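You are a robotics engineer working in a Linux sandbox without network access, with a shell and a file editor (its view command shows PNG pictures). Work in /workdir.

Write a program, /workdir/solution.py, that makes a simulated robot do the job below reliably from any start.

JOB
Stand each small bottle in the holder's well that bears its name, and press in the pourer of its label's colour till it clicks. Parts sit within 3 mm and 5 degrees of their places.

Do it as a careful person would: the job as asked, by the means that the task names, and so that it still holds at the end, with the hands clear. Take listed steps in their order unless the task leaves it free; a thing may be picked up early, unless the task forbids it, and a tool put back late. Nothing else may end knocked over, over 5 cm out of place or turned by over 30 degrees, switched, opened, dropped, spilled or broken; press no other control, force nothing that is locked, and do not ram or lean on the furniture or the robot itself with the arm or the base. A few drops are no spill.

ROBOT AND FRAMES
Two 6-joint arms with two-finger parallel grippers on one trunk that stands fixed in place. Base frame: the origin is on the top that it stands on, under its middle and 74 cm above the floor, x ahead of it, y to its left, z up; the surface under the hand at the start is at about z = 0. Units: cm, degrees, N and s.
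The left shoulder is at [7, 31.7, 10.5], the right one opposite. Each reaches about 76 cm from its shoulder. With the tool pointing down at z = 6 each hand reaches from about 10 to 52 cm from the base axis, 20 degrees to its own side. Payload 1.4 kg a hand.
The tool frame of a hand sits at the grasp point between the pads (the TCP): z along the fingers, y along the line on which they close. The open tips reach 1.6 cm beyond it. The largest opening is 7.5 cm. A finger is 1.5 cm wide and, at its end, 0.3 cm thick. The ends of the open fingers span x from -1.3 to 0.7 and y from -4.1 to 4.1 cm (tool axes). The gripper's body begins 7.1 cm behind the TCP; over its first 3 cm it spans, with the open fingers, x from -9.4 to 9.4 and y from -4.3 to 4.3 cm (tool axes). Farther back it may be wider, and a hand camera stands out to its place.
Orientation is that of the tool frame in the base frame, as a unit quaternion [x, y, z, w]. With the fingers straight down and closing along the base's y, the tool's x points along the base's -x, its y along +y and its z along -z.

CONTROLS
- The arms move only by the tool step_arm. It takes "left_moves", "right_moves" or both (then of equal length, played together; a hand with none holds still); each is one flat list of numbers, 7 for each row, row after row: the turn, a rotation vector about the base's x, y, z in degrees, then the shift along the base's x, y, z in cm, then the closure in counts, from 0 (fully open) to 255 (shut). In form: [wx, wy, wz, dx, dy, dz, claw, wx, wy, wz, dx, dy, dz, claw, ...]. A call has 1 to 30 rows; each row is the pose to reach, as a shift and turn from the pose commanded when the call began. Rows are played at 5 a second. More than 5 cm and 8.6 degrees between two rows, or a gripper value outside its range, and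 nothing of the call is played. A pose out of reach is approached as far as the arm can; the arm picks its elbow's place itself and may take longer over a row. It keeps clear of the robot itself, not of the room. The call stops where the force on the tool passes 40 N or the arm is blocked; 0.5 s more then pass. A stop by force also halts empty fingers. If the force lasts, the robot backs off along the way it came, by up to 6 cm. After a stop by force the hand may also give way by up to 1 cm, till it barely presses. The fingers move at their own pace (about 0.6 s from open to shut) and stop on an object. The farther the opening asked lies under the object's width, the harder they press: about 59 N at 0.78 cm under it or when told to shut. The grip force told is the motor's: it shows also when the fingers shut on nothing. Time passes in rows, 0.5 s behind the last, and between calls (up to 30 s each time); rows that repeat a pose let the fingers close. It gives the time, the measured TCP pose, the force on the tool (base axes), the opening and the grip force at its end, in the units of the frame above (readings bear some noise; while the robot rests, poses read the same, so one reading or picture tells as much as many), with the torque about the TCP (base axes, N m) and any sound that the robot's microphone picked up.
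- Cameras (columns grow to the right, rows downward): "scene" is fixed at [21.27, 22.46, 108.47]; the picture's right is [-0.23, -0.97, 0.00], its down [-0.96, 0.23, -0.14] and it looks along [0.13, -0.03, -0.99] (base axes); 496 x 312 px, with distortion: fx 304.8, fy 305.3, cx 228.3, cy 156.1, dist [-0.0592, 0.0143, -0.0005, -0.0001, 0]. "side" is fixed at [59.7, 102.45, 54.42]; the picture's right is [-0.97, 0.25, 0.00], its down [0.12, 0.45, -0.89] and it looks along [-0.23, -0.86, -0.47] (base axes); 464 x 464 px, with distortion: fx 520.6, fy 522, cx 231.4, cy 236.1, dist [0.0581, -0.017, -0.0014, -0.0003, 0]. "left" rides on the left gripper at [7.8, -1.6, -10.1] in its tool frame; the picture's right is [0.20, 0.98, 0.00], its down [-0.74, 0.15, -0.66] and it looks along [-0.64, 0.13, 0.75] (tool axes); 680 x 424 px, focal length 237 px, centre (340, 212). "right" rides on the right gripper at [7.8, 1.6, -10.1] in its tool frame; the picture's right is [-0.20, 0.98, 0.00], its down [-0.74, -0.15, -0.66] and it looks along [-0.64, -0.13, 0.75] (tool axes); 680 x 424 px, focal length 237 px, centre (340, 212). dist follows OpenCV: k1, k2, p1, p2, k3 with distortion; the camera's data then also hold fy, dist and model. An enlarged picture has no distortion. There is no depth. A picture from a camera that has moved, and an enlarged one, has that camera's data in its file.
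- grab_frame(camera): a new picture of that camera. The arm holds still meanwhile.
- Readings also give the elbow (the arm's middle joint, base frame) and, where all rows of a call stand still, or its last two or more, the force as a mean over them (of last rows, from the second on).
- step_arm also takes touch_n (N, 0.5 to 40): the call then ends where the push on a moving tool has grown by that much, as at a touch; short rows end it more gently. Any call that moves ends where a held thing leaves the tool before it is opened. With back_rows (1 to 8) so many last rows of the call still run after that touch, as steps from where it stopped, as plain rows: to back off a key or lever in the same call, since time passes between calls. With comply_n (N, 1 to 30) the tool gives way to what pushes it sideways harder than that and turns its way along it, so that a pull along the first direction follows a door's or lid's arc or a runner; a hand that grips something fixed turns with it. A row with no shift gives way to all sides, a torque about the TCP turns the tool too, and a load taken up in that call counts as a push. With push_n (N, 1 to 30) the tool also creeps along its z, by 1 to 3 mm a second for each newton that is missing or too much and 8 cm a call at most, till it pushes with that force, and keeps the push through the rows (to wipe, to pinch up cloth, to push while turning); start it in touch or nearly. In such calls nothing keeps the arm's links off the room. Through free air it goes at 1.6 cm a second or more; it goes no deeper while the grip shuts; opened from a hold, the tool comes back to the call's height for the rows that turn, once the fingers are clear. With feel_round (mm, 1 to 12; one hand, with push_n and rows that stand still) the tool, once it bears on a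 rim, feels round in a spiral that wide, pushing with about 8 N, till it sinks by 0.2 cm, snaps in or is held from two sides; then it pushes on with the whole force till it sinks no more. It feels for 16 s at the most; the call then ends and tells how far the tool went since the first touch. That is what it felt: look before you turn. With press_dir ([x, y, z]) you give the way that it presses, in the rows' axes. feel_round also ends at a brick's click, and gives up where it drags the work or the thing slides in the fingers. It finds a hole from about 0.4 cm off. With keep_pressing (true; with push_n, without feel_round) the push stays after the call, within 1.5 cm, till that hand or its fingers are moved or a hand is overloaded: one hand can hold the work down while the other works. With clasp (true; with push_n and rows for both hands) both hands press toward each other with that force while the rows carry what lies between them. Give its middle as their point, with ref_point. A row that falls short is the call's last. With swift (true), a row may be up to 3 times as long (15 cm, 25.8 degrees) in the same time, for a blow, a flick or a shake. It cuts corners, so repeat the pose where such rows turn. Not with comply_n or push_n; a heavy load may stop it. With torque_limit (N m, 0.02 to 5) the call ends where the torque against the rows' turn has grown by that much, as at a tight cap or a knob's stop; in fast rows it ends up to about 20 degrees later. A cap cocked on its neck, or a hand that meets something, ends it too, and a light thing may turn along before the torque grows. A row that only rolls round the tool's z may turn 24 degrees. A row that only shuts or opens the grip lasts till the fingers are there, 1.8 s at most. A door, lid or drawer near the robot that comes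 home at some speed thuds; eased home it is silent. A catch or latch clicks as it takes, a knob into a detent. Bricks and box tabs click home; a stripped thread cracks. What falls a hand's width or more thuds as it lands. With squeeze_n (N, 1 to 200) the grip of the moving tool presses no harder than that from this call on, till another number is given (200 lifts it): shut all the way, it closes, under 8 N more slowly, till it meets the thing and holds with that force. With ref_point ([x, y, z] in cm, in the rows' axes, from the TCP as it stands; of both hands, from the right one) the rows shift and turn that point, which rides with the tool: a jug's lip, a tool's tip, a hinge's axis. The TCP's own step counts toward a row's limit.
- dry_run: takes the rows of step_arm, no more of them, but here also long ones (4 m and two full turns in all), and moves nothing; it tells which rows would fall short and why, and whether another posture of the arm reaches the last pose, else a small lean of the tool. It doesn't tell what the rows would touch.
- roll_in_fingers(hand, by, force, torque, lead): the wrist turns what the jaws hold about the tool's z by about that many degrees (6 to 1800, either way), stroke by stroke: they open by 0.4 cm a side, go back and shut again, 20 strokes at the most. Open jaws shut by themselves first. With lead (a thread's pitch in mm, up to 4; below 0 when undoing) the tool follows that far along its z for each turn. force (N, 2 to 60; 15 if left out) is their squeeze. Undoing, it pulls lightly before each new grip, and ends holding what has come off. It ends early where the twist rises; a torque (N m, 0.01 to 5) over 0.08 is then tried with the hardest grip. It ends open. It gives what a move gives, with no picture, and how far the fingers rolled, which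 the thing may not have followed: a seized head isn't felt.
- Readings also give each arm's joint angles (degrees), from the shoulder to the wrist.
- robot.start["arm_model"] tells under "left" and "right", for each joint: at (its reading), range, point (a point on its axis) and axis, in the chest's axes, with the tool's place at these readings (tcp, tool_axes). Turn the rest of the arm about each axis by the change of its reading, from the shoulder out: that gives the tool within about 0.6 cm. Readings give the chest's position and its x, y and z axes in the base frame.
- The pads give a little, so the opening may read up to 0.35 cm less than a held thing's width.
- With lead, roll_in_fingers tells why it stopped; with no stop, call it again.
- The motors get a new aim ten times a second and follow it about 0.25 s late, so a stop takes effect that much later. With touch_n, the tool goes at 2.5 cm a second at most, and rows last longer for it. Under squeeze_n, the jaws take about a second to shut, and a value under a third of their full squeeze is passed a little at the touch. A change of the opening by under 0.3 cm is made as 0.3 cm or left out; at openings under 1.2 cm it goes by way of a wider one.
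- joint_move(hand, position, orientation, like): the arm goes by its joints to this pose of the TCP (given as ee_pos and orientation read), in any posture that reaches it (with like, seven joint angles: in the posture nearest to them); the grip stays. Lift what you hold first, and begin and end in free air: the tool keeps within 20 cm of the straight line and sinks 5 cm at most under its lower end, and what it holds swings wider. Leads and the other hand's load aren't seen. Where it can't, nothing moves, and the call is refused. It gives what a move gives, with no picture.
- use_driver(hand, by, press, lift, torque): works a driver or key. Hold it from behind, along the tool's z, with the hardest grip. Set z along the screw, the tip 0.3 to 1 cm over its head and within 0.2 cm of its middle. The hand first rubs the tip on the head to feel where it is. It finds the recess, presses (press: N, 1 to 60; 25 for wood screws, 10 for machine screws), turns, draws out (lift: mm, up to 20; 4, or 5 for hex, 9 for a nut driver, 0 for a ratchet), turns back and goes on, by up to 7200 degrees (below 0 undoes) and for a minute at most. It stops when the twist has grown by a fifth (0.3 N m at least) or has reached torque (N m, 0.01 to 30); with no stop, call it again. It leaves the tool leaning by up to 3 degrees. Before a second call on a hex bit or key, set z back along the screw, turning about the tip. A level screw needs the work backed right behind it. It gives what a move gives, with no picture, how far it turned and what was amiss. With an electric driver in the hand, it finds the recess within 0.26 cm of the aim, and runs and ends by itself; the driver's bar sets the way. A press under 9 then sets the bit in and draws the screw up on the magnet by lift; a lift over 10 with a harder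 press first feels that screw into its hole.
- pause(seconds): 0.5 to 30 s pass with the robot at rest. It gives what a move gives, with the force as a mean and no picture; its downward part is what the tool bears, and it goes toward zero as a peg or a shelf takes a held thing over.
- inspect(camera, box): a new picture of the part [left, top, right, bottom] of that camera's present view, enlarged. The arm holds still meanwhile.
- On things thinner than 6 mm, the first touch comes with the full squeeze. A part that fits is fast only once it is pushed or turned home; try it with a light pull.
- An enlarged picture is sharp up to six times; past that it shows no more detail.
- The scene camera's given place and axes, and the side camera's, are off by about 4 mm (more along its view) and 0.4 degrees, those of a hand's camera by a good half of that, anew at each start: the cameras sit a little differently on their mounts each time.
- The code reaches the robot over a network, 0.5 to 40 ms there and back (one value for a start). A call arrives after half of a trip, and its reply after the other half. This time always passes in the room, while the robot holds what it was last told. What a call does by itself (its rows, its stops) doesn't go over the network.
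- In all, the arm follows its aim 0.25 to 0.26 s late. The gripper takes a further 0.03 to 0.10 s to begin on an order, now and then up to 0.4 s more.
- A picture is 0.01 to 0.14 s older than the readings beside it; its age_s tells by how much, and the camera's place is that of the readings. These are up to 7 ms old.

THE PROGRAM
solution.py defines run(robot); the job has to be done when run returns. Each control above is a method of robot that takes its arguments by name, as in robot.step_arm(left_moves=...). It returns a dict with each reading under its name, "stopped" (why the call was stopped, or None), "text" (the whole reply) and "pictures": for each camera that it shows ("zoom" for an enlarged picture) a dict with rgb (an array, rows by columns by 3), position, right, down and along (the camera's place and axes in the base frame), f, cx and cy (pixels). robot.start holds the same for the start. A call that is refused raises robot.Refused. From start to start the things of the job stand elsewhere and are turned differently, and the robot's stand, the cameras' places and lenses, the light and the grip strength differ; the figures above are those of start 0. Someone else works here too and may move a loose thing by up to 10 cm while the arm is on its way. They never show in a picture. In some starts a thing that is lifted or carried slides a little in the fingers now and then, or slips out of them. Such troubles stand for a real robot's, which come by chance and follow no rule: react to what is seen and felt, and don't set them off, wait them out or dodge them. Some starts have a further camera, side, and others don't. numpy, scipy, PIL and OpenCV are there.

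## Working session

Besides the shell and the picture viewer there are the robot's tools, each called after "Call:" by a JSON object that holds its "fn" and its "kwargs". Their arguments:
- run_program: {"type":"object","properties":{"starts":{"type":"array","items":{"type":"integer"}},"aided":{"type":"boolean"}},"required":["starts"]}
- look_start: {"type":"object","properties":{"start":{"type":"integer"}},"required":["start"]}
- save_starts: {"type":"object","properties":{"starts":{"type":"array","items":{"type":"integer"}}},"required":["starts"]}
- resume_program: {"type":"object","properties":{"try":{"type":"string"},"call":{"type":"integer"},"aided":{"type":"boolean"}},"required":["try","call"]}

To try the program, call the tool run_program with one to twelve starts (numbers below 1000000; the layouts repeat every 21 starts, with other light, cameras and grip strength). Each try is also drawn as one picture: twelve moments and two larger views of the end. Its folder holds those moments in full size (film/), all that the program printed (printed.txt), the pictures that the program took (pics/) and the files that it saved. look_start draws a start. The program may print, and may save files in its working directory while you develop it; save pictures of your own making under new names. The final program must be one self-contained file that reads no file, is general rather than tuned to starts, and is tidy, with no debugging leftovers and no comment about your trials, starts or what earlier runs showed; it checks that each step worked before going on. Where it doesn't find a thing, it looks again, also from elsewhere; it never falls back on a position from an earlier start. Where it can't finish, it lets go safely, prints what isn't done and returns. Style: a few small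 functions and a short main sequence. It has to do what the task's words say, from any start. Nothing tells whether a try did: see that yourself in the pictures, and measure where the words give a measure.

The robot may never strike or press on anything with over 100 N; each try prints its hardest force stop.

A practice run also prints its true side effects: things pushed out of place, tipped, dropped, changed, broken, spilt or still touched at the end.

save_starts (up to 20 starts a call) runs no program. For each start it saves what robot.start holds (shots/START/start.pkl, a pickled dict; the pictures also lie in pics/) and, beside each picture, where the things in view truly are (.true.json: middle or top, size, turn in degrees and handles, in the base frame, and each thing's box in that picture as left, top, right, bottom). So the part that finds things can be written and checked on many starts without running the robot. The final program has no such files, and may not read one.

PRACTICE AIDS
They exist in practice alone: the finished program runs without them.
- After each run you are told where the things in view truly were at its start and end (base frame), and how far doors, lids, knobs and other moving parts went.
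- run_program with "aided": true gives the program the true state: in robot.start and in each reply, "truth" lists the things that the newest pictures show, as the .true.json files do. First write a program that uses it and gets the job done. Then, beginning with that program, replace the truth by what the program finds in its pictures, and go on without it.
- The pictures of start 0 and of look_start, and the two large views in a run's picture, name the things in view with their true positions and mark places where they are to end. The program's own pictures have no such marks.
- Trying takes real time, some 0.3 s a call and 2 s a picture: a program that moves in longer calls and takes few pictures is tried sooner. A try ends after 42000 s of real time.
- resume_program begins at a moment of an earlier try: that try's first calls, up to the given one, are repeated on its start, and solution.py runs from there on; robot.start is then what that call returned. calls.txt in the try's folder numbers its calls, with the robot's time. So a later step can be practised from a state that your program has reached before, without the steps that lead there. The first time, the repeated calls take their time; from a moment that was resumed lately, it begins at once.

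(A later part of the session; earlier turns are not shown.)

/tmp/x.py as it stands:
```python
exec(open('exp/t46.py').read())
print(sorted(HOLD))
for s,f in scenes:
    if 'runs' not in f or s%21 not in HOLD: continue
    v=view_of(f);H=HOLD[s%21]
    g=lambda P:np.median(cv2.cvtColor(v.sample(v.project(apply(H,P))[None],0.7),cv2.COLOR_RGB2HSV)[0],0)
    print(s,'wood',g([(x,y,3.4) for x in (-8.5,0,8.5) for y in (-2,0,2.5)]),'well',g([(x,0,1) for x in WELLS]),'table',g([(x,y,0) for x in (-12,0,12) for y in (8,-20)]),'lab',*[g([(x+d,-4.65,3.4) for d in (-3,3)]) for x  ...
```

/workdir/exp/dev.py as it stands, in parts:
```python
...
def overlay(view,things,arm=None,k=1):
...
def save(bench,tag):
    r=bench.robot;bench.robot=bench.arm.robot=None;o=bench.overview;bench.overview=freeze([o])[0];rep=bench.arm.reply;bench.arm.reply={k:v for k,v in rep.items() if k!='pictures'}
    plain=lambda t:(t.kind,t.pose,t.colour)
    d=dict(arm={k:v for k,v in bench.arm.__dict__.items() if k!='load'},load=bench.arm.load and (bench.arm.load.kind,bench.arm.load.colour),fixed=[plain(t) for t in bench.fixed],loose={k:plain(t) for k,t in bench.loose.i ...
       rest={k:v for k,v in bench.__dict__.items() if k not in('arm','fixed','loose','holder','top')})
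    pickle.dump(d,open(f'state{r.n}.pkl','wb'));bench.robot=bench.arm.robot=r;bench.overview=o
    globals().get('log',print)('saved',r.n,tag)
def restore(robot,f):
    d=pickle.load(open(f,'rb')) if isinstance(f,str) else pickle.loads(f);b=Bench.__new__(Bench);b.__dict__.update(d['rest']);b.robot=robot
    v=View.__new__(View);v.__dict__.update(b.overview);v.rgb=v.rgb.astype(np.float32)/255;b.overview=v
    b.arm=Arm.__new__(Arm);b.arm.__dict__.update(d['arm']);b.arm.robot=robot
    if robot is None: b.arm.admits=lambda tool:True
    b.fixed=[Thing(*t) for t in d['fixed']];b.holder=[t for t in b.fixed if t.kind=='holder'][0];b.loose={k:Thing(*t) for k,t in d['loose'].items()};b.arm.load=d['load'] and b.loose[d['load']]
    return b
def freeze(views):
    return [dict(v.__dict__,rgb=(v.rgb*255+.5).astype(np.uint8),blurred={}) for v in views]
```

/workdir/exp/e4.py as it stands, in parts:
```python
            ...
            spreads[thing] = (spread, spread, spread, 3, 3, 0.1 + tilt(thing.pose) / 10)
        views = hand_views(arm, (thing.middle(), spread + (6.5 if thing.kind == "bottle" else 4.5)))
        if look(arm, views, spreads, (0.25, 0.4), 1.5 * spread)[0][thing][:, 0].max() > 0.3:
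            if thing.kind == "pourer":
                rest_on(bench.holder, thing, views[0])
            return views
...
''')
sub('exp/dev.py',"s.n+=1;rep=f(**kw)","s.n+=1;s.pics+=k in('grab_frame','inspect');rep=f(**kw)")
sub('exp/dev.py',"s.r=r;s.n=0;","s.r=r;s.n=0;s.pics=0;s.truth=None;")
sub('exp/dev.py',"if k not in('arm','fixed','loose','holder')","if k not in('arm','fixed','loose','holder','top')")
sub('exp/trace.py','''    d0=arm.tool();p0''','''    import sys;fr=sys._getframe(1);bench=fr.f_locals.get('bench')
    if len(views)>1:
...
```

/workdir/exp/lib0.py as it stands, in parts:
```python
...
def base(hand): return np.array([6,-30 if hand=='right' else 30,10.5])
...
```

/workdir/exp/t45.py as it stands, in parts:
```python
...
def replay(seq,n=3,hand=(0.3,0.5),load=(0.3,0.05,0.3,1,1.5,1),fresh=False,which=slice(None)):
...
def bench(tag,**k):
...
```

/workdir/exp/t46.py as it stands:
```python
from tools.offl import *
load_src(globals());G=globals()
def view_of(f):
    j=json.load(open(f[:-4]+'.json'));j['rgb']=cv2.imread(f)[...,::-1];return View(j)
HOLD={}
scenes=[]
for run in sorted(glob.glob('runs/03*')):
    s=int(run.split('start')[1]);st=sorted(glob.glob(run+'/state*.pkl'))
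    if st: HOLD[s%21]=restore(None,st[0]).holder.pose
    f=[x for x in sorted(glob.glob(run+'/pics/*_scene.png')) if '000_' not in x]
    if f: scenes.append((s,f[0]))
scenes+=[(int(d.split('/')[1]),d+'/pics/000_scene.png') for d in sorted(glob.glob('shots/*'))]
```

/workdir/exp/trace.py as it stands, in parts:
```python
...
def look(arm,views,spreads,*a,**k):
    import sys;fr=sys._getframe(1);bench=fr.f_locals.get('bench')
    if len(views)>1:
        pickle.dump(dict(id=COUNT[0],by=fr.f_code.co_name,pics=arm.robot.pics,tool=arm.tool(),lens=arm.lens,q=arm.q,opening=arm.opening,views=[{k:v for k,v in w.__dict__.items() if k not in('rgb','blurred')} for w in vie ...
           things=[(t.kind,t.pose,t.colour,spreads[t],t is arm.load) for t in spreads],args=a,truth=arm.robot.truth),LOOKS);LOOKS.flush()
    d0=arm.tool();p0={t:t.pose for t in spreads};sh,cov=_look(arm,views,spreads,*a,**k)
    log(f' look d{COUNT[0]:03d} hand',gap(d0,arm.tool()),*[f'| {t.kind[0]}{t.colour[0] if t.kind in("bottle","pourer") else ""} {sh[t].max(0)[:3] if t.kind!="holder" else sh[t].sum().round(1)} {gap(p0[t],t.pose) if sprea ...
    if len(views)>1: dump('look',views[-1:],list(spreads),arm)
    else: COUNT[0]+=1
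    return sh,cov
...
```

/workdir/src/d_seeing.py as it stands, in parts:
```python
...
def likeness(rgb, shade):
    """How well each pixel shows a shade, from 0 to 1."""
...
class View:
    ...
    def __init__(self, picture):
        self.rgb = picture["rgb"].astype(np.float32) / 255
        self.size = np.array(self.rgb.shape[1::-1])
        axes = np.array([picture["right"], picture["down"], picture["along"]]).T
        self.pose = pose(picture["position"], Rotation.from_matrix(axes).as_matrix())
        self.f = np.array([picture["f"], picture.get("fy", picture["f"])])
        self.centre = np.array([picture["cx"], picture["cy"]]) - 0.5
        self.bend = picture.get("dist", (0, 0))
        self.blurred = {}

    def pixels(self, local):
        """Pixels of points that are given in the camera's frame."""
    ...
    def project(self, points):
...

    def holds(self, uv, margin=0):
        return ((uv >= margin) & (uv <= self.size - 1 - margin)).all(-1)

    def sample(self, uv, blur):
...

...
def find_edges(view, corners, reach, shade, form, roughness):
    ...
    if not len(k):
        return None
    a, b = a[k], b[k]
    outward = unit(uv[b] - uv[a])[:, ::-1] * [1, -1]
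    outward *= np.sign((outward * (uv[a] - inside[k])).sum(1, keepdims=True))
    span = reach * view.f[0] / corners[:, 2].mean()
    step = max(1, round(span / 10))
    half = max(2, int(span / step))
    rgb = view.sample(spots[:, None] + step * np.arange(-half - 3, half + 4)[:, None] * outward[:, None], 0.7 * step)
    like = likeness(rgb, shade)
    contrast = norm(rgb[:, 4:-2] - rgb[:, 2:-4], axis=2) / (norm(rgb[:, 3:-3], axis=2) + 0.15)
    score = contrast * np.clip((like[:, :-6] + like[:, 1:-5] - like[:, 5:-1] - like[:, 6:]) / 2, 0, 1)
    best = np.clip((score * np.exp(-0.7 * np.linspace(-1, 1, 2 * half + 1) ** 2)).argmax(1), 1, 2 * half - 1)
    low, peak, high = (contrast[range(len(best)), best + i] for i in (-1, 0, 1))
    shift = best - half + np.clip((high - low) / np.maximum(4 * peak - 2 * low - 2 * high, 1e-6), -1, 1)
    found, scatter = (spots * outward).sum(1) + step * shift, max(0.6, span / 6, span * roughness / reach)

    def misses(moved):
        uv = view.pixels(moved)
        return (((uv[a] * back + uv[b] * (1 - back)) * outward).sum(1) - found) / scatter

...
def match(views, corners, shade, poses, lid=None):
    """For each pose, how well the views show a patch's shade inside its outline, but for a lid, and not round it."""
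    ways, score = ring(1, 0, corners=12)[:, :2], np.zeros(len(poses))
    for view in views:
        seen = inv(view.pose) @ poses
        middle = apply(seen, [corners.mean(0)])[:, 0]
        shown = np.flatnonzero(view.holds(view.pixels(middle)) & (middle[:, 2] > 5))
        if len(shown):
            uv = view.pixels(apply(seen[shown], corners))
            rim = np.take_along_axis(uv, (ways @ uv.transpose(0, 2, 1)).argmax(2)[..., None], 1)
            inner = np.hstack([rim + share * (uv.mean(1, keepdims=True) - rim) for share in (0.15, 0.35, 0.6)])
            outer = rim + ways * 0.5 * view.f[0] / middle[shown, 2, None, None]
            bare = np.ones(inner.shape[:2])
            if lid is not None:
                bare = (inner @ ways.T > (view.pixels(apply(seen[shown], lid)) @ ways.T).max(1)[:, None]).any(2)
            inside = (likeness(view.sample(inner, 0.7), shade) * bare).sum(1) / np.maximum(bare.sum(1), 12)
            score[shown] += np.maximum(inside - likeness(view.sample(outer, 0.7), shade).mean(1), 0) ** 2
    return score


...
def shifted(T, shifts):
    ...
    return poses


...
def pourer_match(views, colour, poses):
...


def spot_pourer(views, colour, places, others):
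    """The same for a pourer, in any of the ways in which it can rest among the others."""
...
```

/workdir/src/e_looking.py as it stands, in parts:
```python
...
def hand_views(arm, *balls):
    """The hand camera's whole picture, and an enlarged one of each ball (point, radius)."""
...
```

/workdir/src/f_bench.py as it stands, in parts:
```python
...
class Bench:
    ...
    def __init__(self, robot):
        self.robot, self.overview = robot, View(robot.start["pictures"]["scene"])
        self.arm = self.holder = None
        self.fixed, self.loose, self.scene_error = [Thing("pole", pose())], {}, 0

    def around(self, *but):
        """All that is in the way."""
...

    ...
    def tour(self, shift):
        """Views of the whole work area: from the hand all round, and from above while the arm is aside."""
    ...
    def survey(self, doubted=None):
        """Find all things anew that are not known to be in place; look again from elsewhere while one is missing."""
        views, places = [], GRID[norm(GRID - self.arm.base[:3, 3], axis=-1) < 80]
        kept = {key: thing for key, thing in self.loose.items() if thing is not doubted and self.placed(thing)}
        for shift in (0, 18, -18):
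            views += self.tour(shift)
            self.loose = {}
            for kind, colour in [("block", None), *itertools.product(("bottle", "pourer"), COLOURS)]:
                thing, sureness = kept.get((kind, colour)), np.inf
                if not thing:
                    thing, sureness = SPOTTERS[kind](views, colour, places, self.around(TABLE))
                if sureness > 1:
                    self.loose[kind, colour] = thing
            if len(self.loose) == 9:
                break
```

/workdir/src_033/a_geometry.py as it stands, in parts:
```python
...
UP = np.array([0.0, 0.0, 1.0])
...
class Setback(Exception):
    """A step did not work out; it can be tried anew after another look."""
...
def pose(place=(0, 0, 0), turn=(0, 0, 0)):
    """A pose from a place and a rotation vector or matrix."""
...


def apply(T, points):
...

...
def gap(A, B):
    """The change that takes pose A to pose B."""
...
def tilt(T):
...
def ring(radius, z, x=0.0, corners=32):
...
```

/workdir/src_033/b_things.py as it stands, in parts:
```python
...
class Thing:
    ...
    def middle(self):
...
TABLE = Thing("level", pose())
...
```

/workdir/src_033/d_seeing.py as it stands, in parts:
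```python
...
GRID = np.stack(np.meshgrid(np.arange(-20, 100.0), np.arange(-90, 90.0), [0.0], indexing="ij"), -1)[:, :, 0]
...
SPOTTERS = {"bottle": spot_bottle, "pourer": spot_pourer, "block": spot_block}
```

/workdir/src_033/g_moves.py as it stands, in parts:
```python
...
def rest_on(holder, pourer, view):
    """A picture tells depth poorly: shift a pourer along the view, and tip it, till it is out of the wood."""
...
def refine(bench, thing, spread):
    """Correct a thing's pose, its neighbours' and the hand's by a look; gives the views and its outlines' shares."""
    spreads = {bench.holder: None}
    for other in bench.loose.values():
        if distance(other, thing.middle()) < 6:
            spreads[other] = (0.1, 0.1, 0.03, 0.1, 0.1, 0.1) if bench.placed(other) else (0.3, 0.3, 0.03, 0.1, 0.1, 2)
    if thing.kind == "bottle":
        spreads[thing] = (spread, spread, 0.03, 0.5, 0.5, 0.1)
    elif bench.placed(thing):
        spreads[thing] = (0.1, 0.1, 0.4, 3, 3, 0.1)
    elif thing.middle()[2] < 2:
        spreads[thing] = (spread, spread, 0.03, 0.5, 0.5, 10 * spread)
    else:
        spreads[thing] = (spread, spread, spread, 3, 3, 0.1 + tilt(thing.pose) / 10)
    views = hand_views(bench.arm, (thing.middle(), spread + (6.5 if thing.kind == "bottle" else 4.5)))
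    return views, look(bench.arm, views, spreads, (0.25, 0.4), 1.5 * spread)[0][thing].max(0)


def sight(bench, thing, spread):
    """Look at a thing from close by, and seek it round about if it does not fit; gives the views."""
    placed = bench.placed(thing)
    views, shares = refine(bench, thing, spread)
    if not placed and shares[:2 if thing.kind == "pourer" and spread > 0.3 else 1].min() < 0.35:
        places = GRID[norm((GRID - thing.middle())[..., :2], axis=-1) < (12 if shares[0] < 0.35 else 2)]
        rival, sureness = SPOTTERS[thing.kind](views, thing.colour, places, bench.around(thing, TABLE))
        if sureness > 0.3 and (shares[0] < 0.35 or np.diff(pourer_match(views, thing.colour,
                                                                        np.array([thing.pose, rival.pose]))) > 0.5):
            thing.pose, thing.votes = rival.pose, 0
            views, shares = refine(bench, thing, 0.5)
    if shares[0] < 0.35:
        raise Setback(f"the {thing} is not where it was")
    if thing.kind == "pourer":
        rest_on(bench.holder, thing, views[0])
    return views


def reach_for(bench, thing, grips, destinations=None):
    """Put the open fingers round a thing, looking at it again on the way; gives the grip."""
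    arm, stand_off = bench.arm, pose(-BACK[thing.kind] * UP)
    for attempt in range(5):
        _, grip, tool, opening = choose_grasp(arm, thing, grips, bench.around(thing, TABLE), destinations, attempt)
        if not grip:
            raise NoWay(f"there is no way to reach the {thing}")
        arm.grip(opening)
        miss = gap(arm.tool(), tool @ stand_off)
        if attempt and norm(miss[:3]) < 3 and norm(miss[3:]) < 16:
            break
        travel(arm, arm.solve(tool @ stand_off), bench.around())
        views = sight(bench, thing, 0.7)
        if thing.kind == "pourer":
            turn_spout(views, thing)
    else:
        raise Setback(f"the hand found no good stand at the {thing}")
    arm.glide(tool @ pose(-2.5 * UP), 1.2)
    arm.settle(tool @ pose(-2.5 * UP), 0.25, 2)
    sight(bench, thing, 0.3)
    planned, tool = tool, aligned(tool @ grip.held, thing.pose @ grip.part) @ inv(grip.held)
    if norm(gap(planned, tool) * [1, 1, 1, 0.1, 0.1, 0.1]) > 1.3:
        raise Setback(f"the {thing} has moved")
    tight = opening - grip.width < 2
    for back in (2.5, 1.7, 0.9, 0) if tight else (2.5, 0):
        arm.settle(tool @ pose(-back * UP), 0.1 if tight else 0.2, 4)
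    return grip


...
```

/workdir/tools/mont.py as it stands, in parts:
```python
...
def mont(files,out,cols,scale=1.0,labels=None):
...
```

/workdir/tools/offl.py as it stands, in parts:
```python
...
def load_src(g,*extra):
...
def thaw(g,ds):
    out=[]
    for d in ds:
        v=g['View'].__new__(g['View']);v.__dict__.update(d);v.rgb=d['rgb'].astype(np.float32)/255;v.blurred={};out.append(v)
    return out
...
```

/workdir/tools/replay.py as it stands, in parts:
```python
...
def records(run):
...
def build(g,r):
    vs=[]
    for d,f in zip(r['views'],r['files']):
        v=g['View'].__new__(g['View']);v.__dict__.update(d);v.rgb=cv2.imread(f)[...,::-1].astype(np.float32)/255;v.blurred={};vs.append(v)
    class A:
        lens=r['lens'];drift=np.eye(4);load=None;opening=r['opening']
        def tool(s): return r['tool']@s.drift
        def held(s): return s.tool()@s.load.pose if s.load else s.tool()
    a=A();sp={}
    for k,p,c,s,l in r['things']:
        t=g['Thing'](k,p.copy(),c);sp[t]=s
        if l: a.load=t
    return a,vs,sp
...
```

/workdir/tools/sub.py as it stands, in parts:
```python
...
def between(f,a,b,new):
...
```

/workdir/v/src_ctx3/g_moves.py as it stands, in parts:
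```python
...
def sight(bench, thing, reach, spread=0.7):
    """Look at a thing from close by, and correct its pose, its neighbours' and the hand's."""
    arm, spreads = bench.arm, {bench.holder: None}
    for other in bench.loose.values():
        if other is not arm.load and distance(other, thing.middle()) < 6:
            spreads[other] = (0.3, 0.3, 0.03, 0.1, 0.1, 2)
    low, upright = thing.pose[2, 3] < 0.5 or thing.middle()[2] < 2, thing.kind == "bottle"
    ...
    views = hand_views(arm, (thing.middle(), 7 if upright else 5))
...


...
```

View /workdir/v/m.jpg

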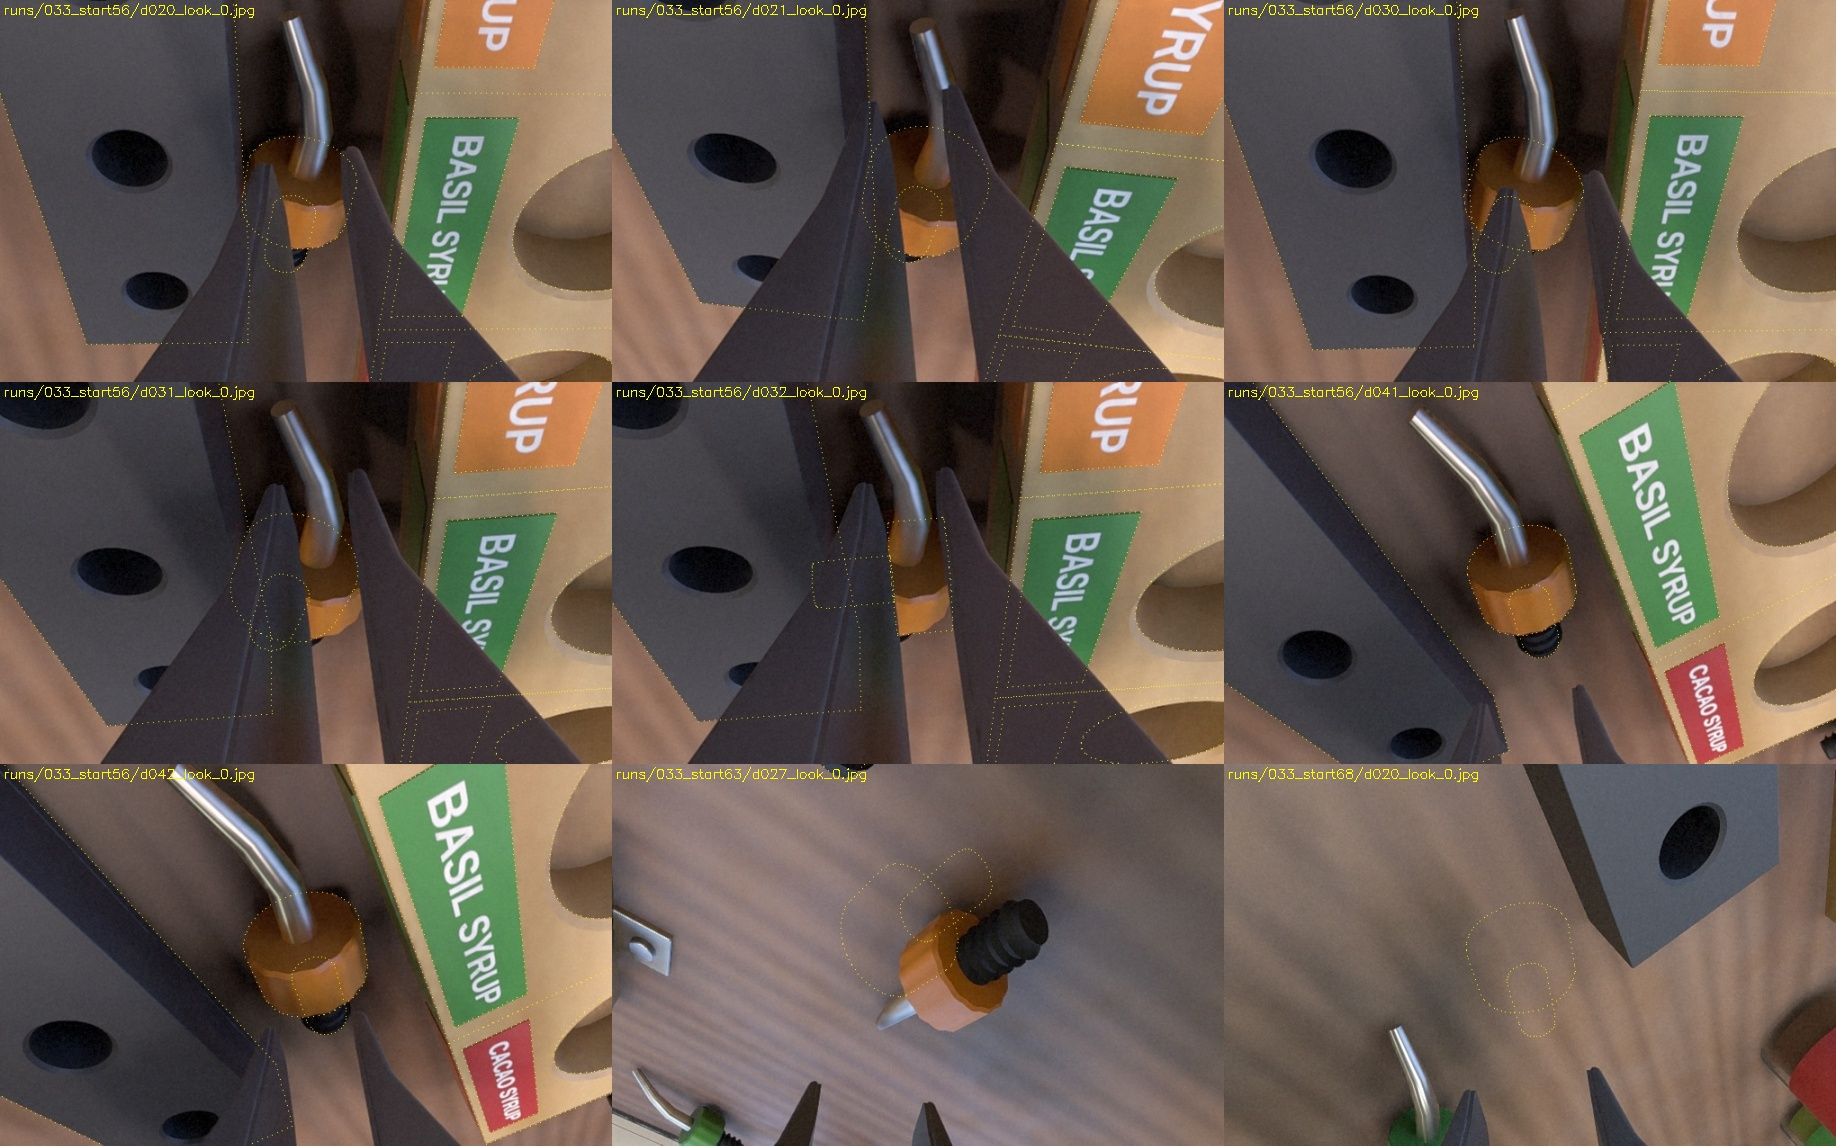

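```bash
cd /workdir; python3 - <<'EOF'
from tools.offl import *
from tools.replay import *
from tools.mont import mont
load_src(globals());G=globals()
r=[r for r in records('runs/033_start63') if r['id']==27][0]
a,vs,sp=build(G,r)
b=restore(None,sorted(glob.glob('runs/033_start63/state*.pkl'),key=lambda s:int(s.split('state')[1][:-4]))[2])
t=[t for t in sp if t.colour=='orange'][0]
print(t.middle(),[ (x['name'],x['centre']) for x in r['truth']])
places = GRID[norm((GRID - t.middle())[..., :2], axis=-1) < 12]
others=b.around(b.loose['pourer','orange'],TABLE)
_loc=locate
def locate(*a):
    s=_loc(*a);print(a[1].middle(),tilt(a[1].pose),s.ravel());return s
_m=match
rival,s=spot_pourer(vs,'orange',places,others);print(rival and rival.middle(),s)
ball = np.r_[ring(1.3, 0, corners=8), ring(0.9, 0.9, corners=8), ring(0.9, -0.9, corners=8)]
pts=places+1.5*UP
print(match(vs,ball,'orange',shifted(pose(),pts)).max())
im=likeness(vs[1].rgb,'orange')
h=cv2.cvtColor(vs[1].rgb,cv2.COLOR_RGB2HSV)
for p in ((340,200),(360,250),(380,235),(345,265),(380,270),(500,300),(100,100)): print(p,h[p[1],p[0]])
mont([(vs[1].rgb[...,::-1]*255).astype(np.uint8),cv2.cvtColor((im*255).astype(np.uint8),cv2.COLOR_GRAY2BGR)],'v/m.jpg',2)
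EOF
```

```text
[45.77 49.61  1.5 ] [('spiced rum bottle', [64.8, 38.5, 5.9]), ('peach syrup bottle', [23.2, 47.2, 5.9]), ('basil syrup bottle', [15.1, -2.6, 5.9]), ('cacao syrup bottle', [36.1, 12.8, 5.9]), ('blue pourer', [37.9, 52.0, 1.5]), ('orange pourer', [47.0, 49.1, 1.4]), ('green pourer', [57.1, 30.4, 1.5]), ('red pourer', [44.9, 26.0, 1.5]), ('pourer block', [24.0, 32.5, 1.4]), ('leaflet', [56.0, 5.7, 13.3])]
[46.46 50.47  1.51] 90.15027921451882 [0.6  0.59 0.63 0.62]
[46.31 50.57  1.58] 117.87150801489429 [0.52 0.28 0.53 0.26]
[39.99 39.93  1.71] 118.05848944866142 [0.31 0.06 0.   0.  ]
[39.59 41.36  2.65] 68.08668334329522 [0.3  0.14 0.   0.  ]
[44.71 51.91  3.74] 0.6171612124212631 [0.18 0.3  0.15 0.29]
[39.88 42.3   3.68] 0.1062926787844461 [0.24 0.06 0.   0.  ]
[56.61 43.48  4.6 ] 89.99461185107094 [0.26 0.45 0.   0.  ]
[46.46 50.47  1.51] 0.20326637199200906
0.6690000380437798
(340, 200) [24.36  0.82  0.48]
(360, 250) [18.75  0.52  0.61]
(380, 235) [25.26  0.96  0.31]
(345, 265) [18.16  0.51  0.59]
(380, 270) [8.08 0.34 0.59]
(500, 300) [330.     0.09   0.35]
(100, 100) [9.23 0.2  0.51]
```

View /workdir/v/m.jpg

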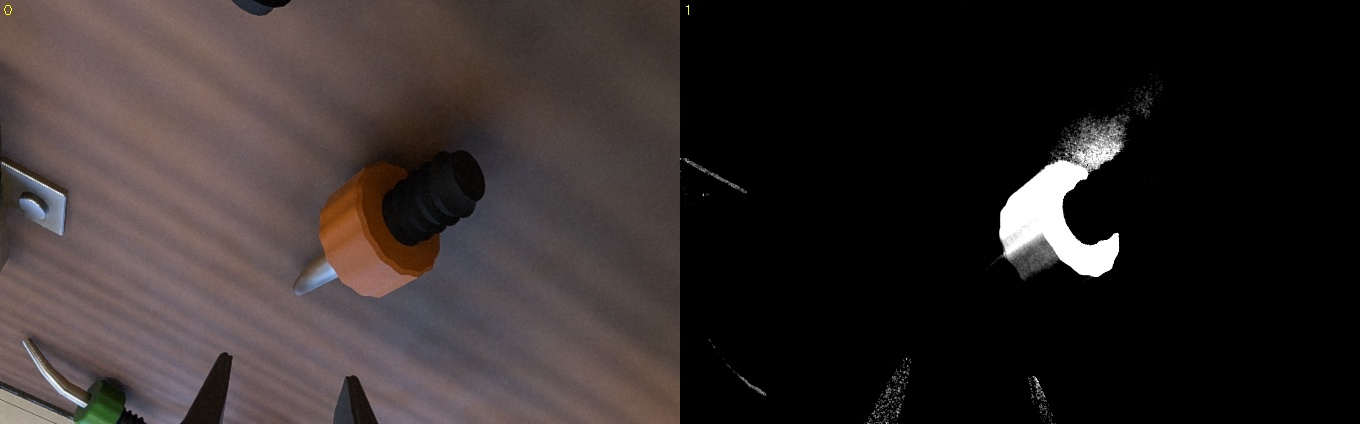

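```bash
cd /workdir; python3 - <<'EOF'
from tools.sub import *
sub('d','''        self.blurred = {}

''','''        self.blurred, self.clear = {}, np.ones(self.rgb.shape[:2], np.uint8)

''')
sub('d','''    def holds(self, uv, margin=0):
        return ((uv >= margin) & (uv <= self.size - 1 - margin)).all(-1)
''','''    def cover(self, corners):
        """Leave out what a convex part hides."""
        cv2.fillConvexPoly(self.clear, cv2.convexHull(np.int32(self.project(corners))), 0)

    def holds(self, uv, margin=0):
        within = np.clip(uv, margin, self.size - 1 - margin)
        return (within == uv).all(-1) & (self.clear[np.int32(within[..., 1]), np.int32(within[..., 0])] > 0)
''')
sub('d','''    rgb = view.sample(spots[:, None] + step * np.arange(-half - 3, half + 4)[:, None] * outward[:, None], 0.7 * step)
    like = likeness(rgb, shade)
''','''    across = spots[:, None] + step * np.arange(-half - 3, half + 4)[:, None] * outward[:, None]
    rgb, shown = view.sample(across, 0.7 * step), view.holds(across)
    like = likeness(rgb, shade)
''')
sub('d','''    best = np.clip((score * np.exp''','''    score *= shown[:, 1:-5] & shown[:, 5:-1]
    best = np.clip((score * np.exp''')
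sub('d','''            inside = (likeness(view.sample(inner, 0.7), shade) * bare).sum(1) / np.maximum(bare.sum(1), 12)
''','''            inside = likeness(view.sample(inner, 0.7), shade) * view.holds(inner)
            inside = (inside * bare).sum(1) / np.maximum(bare.sum(1), 12)
''')
sub('b','''SPOUT = ''','''FINGER_SHADOWS = [np.array([(x, y, z) for z, back, thick in ends for x in (back, 0.75) for y in (-0.06, thick)])
                  for ends in (((1.65, -0.8, 0.35), (-1, -2.7, 0.75)), ((-1, -2.7, 0.75), (-6.4, -7, 2.6)))]
SPOUT = ''')
sub('g','''    views = hand_views(bench.arm, (thing.middle(), spread + (6.5 if thing.kind == "bottle" else 4.5)))
    return views, look(bench.arm, views,''','''    views = hand_views(arm, (thing.middle(), spread + (6.5 if thing.kind == "bottle" else 4.5)))
    for view, corners, side in itertools.product(views, FINGER_SHADOWS, (-1, 1)):
        view.cover(apply(arm.tool(), (corners + [0, arm.opening / 2, 0]) * [1, side, 1]))
    return views, look(arm, views,''')
sub('g','''    spreads = {bench.holder: None}
    for other''','''    arm, spreads = bench.arm, {bench.holder: None}
    for other''')
sub('tools/replay.py',"v.blurred={};vs.append(v)","v.blurred={};v.clear=np.ones(v.rgb.shape[:2],np.uint8);vs.append(v)")
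sub('tools/offl.py',"v.blurred={};out.append(v)","v.blurred={};v.clear=np.ones(v.rgb.shape[:2],np.uint8);out.append(v)")
sub('exp/trace.py',"not in('rgb','blurred')","not in('rgb','blurred','clear')",0)
EOF
cat > exp/t50.py <<'EOF'
from tools.offl import *
from tools.replay import *
from tools.mont import mont
load_src(globals());G=globals()
def cover(a,vs):
    for view, corners, side in itertools.product(vs, FINGER_SHADOWS, (-1, 1)):
        view.cover(apply(a.tool(), (corners + [0, a.opening / 2, 0]) * [1, side, 1]))
EOF
cat exp/t50.py - > /tmp/x.py <<'EOF'
ims=[]
for run,ids in (('033_start56',(20,21,31,42,101)),('033_start77',(20,22)),('033_start63',(27,)),('033_start68',(20,))):
    R={r['id']:r for r in records('runs/'+run)}
    for i in ids:
        a,vs,sp=build(G,R[i]);cover(a,vs)
        look(a,vs,sp,*R[i]['args'])
        v=vs[-1 if i not in (101,27) else 0];im=overlay(v,list(sp));c,_=cv2.findContours(1-v.clear,cv2.RETR_LIST,cv2.CHAIN_APPROX_NONE);cv2.drawContours(im,c,-1,(0,0,255),1);ims.append(im)
        a,vs,sp=build(G,R[i]);cover(a,vs);p0={t:t.pose for t in sp}
        sh=look(a,vs,sp,*R[i]['args'])[0]
        print(run,i,[(str(t),sh[t].max(0),gap(p0[t],t.pose)) for t in sp if t.kind=='pourer'])
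mont(ims,'v/m.jpg',3,.9)
EOF
python3 - < /tmp/x.py
```

```text
033_start56 20 [('orange pourer', array([0.69, 0.16]), array([ 0.06,  0.13, -0.  ,  0.  , -0.  ,  5.23]))]
033_start56 21 [('orange pourer', array([0.77, 0.1 ]), array([-0.05, -0.04, -0.01,  0.05,  0.04, -0.65]))]
033_start56 31 [('orange pourer', array([0.51, 0.  ]), array([ 0.01,  0.01, -0.  , -0.01, -0.  ,  0.04]))]
033_start56 42 [('orange pourer', array([0.9 , 0.21]), array([-0.  ,  0.02,  0.  , -0.04, -0.01, -0.08]))]
033_start56 101 [('orange pourer', array([0.89, 0.21]), array([-0.05,  0.01,  0.04,  0.67,  1.03,  0.  ]))]
033_start77 20 [('orange pourer', array([0.77, 0.  ]), array([-0.08,  0.09, -0.  , -0.  , -0.01,  2.23]))]
033_start77 22 [('orange pourer', array([0.18, 0.29]), array([ -0.86,   0.71,  -0.18,  -0.14,  -0.45, -10.72]))]
033_start63 27 [('blue pourer', array([0.52, 0.92]), array([ 0.3 , -0.07,  0.  , -0.  , -0.  ,  0.81])), ('orange pourer', array([0.16, 0.01]), array([-0.8 , -0.27, -0.  ,  0.  ,  0.  , -0.29]))]
033_start68 20 [('green pourer', array([0., 0.]), array([0., 0., 0., 0., 0., 0.]))]
```

View /workdir/v/m.jpg

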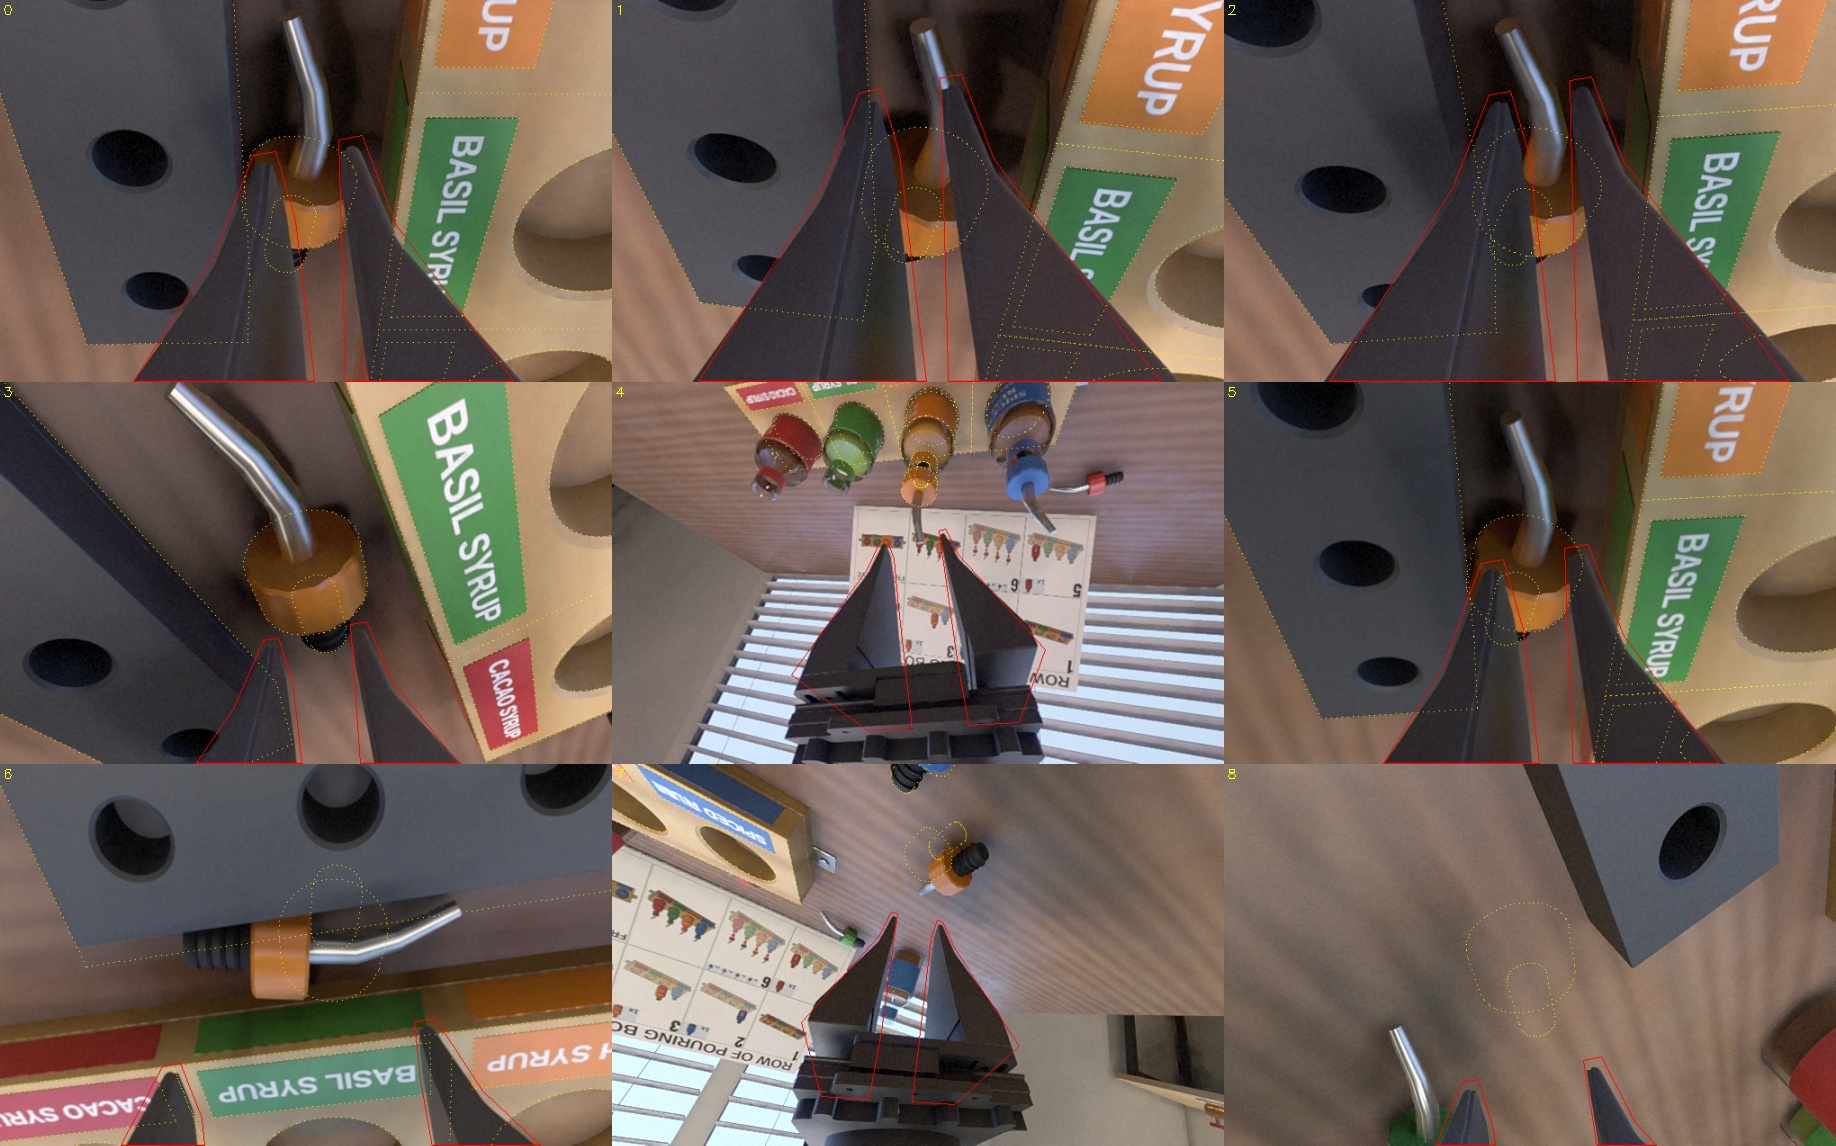

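```bash
cd /workdir; python3 - <<'EOF'
from tools.sub import *
between('g','def sight','def reach_for','''def sight(bench, thing, spread):
    """Look at a thing from close by, and seek it round about if it does not fit; gives the views."""
    placed = bench.placed(thing)
    views, (body, end) = refine(bench, thing, spread)
    if not placed and (body < 0.35 or thing.kind == "pourer" and end < 0.35 and spread > 0.3):
        places = GRID[norm((GRID - thing.middle())[..., :2], axis=-1) < (12 if body < 0.35 else 2)]
        rival, sureness = SPOTTERS[thing.kind](views, thing.colour, places, bench.around(thing, TABLE))
        if sureness > 0.15 and (body < 0.35 or np.diff(pourer_match(views + bench.views, thing.colour,
                                                                    np.array([thing.pose, rival.pose]))) > 0.5):
            thing.pose, thing.votes = rival.pose, 0
            views, (body, end) = refine(bench, thing, 0.5)
    if body < 0.35:
        raise Setback(f"the {thing} is not where it was")
    if thing.kind == "pourer":
        rest_on(bench.holder, thing, views[0])
    return views


''')
sub('f','''        views, places = [], GRID[norm(GRID - self.arm.base[:3, 3], axis=-1) < 80]
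''','''        self.views, places = [], GRID[norm(GRID - self.arm.base[:3, 3], axis=-1) < 80]
''')
sub('f','            views += self.tour(shift)','            self.views += self.tour(shift)')
sub('f','SPOTTERS[kind](views,','SPOTTERS[kind](self.views,')
sub('f','''        self.fixed, self.loose, self.scene_error = [Thing("pole", pose())], {}, 0''','''        self.fixed, self.loose, self.views, self.scene_error = [Thing("pole", pose())], {}, [], 0''')
sub('exp/dev.py',"not in('arm','fixed','loose','holder','top')","not in('arm','fixed','loose','holder','top','views')")
sub('exp/dev.py',"b.robot=robot\n","b.robot=robot;b.views=[]\n")
sub('exp/dev.py',"blurred={}) for v in views]","blurred={},clear=None) for v in views]")
sub('exp/dev.py',"b.overview=v\n","v.clear=np.ones(v.rgb.shape[:2],np.uint8);b.overview=v\n")
EOF
for r in 68 73; do grep -B7 -A12 -m1 'left the tool' runs/033_start$r/log.txt | cut -c1-330; echo; done; grep '^== survey' runs/033_start68/log.txt | cut -c1-130;  grep '^== survey' runs/033_start73/log.txt | cut -c1-230; grep -l 'left the tool' runs/*/log.txt
```

```text
117 t=183.4 n8 held [18.09  5.48  6.78] aim-q [-0.12 -1.11  0.67 -0.49 -0.35 -0.44] F [1.9 2.  0.8] op 7.5 
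118 t=185.3 n7 held [18.05  5.14  6.63] aim-q [ 0.02 -1.04  0.46  0.67 -0.43 -0.44] F [0.3 1.3 0.3] op 7.5 
<< reach_for 14.4s (5.4, 0.0)
119 t=187.1 n5 held [18.02  5.15  6.64] aim-q [ 0.03 -1.    0.43  0.68 -0.53 -0.34] F [ 0.43  2.17 -0.11] op 5.32 
120 t=189.6 n10 held [18.23  5.57  4.04] aim-q [ 0.06 -2.32 -1.44 -0.49 -0.41 -0.45] F [-0.6 -0.4 -5.4] op 5.32 
<< take 17.2s 
>> bring
121 t=191.9 n13 held [27.14 -0.48  6.95] aim-q [0. 0. 0. 0. 0. 0.] F [ 2.   2.5 -0.5] op 0.0 {'stopped': 'stopped in row 8 (right hand): the held thing left the tool; the commanded pose is now the measured one', 'stopped in row 8 (right hand)': 'the held thing left the tool; the commanded pose is now the measured one'}
!! bring the arm was stopped: stopped in row 8 (right hand): the held thing left the tool; the commanded pose is now the measured one
!! stand the arm was stopped: stopped in row 8 (right hand): the held thing left the tool; the commanded pose is now the measured one
>> back_out
saved 121 back_out
122 t=193.0 n3 held [26.82 -0.83 13.54] aim-q [ 0.03 -0.25  0.02  0.05 -0.22  0.03] F [ 0.11 -0.18 -0.31] op 0.0 
123 t=194.8 n5 held [26.79 -0.82 13.54] aim-q [-0.01 -0.24  0.01  0.04 -0.23  0.04] F [-0.21 -0.06 -0.25] op 3.5 
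124 t=196.5 n6 held [25.66 -2.   16.16] aim-q [ 0.22 -0.99 -1.23  0.91 -0.38 -0.54] F [ 1.  -0.6 -1. ] op 3.5 
125 t=198.2 n6 held [24.52 -3.09 18.83] aim-q [ 0.21 -0.9  -1.17  0.87 -0.41 -0.47] F [-0.3 -0.5 -0.9] op 3.5 
<< back_out 2.6s 
126 t=201.5 n13 held [ 16.62 -11.    23.9 ] aim-q [-0.34 -0.45  0.59  0.81  0.71 -0.51] F [1.2 1.  1.3] op 3.5 
 look d036 hand [-0.02 -0.03 -0.04 -0.18 -0.11  0.3 ] | h 4.8 
130 t=205.1 n14 held [ 19.86 -12.92  23.99] aim-q [ 0.1   0.36 -0.73  0.46 -0.37  1.1 ] F [-0.3 -1.8 -3. ] op 3.5 

263 t=373.8 n8 held [ 60.31 -21.42   8.17] aim-q [-0.26  0.98  0.49 -0.14 -0.4  -0.57] F [-2.  -0.5 -0.7] op 7.5 
264 t=376.0 n8 held [ 60.36 -21.41   8.94] aim-q [-0.22  1.   -0.7   0.48 -0.39 -0.68] F [-3.8 -1.1 -1.4] op 7.5 
265 t=377.9 n7 held [ 60.24 -21.42   8.69] aim-q [-0.22  0.95  0.68  0.48 -0.39 -0.92] F [-0.2 -0.1  1.6] op 7.5 
266 t=380.3 n9 held [ 61.31 -21.21   5.88] aim-q [-0.24  0.92  0.47 -1.14 -0.39 -0.62] F [0.2 0.  1.1] op 7.5 
267 t=382.4 n8 held [ 61.71 -21.27   6.66] aim-q [-0.24  0.89 -0.82  0.66 -0.19  0.71] F [-4.4 -0.8 -1.8] op 7.5 
<< reach_for 11.4s (5.4, 0.2)
268 t=384.2 n5 held [ 61.69 -21.27   6.67] aim-q [-0.25  0.84 -0.67  0.48 -0.2   0.61] F [-4.73 -0.38 -0.05] op 5.3 
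269 t=386.8 n10 held [ 62.92 -21.13   5.33] aim-q [0. 0. 0. 0. 0. 0.] F [-0.4  0.2  1. ] op 2.24 {'stopped': 'stopped in row 9 (right hand): the held thing left the tool; the commanded pose is now the measured one', 'stopped in row 9 (right hand)': 'the held thing left the tool; the commanded pose is now the measured one'}
!! take the arm was stopped: stopped in row 9 (right hand): the held thing left the tool; the commanded pose is now the measured one
!! stand the arm was stopped: stopped in row 9 (right hand): the held thing left the tool; the commanded pose is now the measured one
>> back_out
saved 269 back_out
270 t=388.0 n3 held [ 62.51 -21.16  11.99] aim-q [ 0.   -0.01 -0.02 -0.22  0.01  0.03] F [-4.04 -0.69 -0.32] op 2.24 
271 t=389.9 n5 held [ 62.64 -21.15  12.39] aim-q [ 0.01  0.03  0.57 -0.3   0.02  0.03] F [-0.31  0.12 -0.11] op 5.74 
272 t=391.7 n6 held [ 60.76 -21.23  14.26] aim-q [ 0.15 -1.47  0.63  0.78 -0.02 -0.59] F [4.2 0.8 1.8] op 5.74 
273 t=393.2 n5 held [ 58.95 -21.49  16.31] aim-q [ 0.35 -1.61  0.65  0.92 -0.06 -0.59] F [4.7 0.7 1.4] op 5.74 
<< back_out 3.0s 
274 t=397.5 n18 held [13.28 -9.64 24.38] aim-q [ 0.08 -0.44  0.83  0.37  0.72 -0.64] F [0.9 0.  1.3] op 5.74 
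 look d053 hand [ 0.05 -0.09 -0.05 -0.13 -0.08 -0.09] | h 4.8 
278 t=401.1 n14 held [ 17.21 -10.92  23.73] aim-q [ 0.2   0.63 -1.24 -0.64 -0.2   0.79] F [ 0.4 -0.9 -1.7] op 5.74 

== survey 82s | None block [ 30.4 -26.1  -0. ] 0 | blue bottle [17.9  5.3  6. ] 0 | orange bottle [28.3  9.2  6. ] 0 | green bottl
== survey 40s | None block [ 30.4 -26.1  -0. ] 0 | blue bottle [18.   5.3  6. ] 0 | orange bottle [28.3  9.2  6. ] 0 | green bottl
== survey 63s | None block [ 30.4 -26.1  -0. ] 0 | blue bottle [29.1  3.7  6. ] 0 | orange bottle [28.3  9.5  6. ] 0 | green bottl
== survey 66s | None block [ 30.4 -26.1  -0. ] 0 | blue bottle [29.1  3.7  6. ] 0 | orange bottle [28.3  9.5  6. ] 0 | green bottl
== survey 68s | None block [ 30.4 -26.1  -0. ] 0 | blue bottle [29.1  3.7  6. ] 0 | orange bottle [28.3  9.5  6. ] 0 | green bottl
== survey 80s | None block [ 30.4 -26.1  -0. ] 0 | blue bottle [29.1  3.7  6. ] 0 | orange bottle [28.3  9.5  6. ] 0 | green bottl
== survey 76s | None block [ 30.4 -26.1  -0. ] 0 | blue bottle [29.1  3.7  6. ] 0 | orange bottle [28.3  9.5  6. ] 0 | green bottl
== survey 81s | None block [ 26.2 -22.2   0. ] 0 | blue bottle [18.9 13.6  6. ] 0 | orange bottle [ 14.2 -21.1   6. ] 0 | green bottle [ 61.6 -20.8   6. ] 0 | red bottle [ 52.6 -17.6   6. ] 0 | blue pourer [ 37.9 -16.3   3.7] 0 | 
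== survey 25s | None block [ 26.2 -22.2  -0. ] 0 | blue bottle [26.  -4.3  7. ] 0 | orange bottle [ 31.9 -10.4   7. ] 0 | green bottle [ 61.3 -21.1   6. ] 0 | red bottle [ 52.6 -17.6   6. ] 0 | blue pourer [ 31.  -38.7   1.5] 90 |
runs/031_start48/log.txt
runs/032_start49/log.txt
runs/032_start54/log.txt
runs/032_start60/log.txt
runs/033_start68/log.txt
runs/033_start73/log.txt
```

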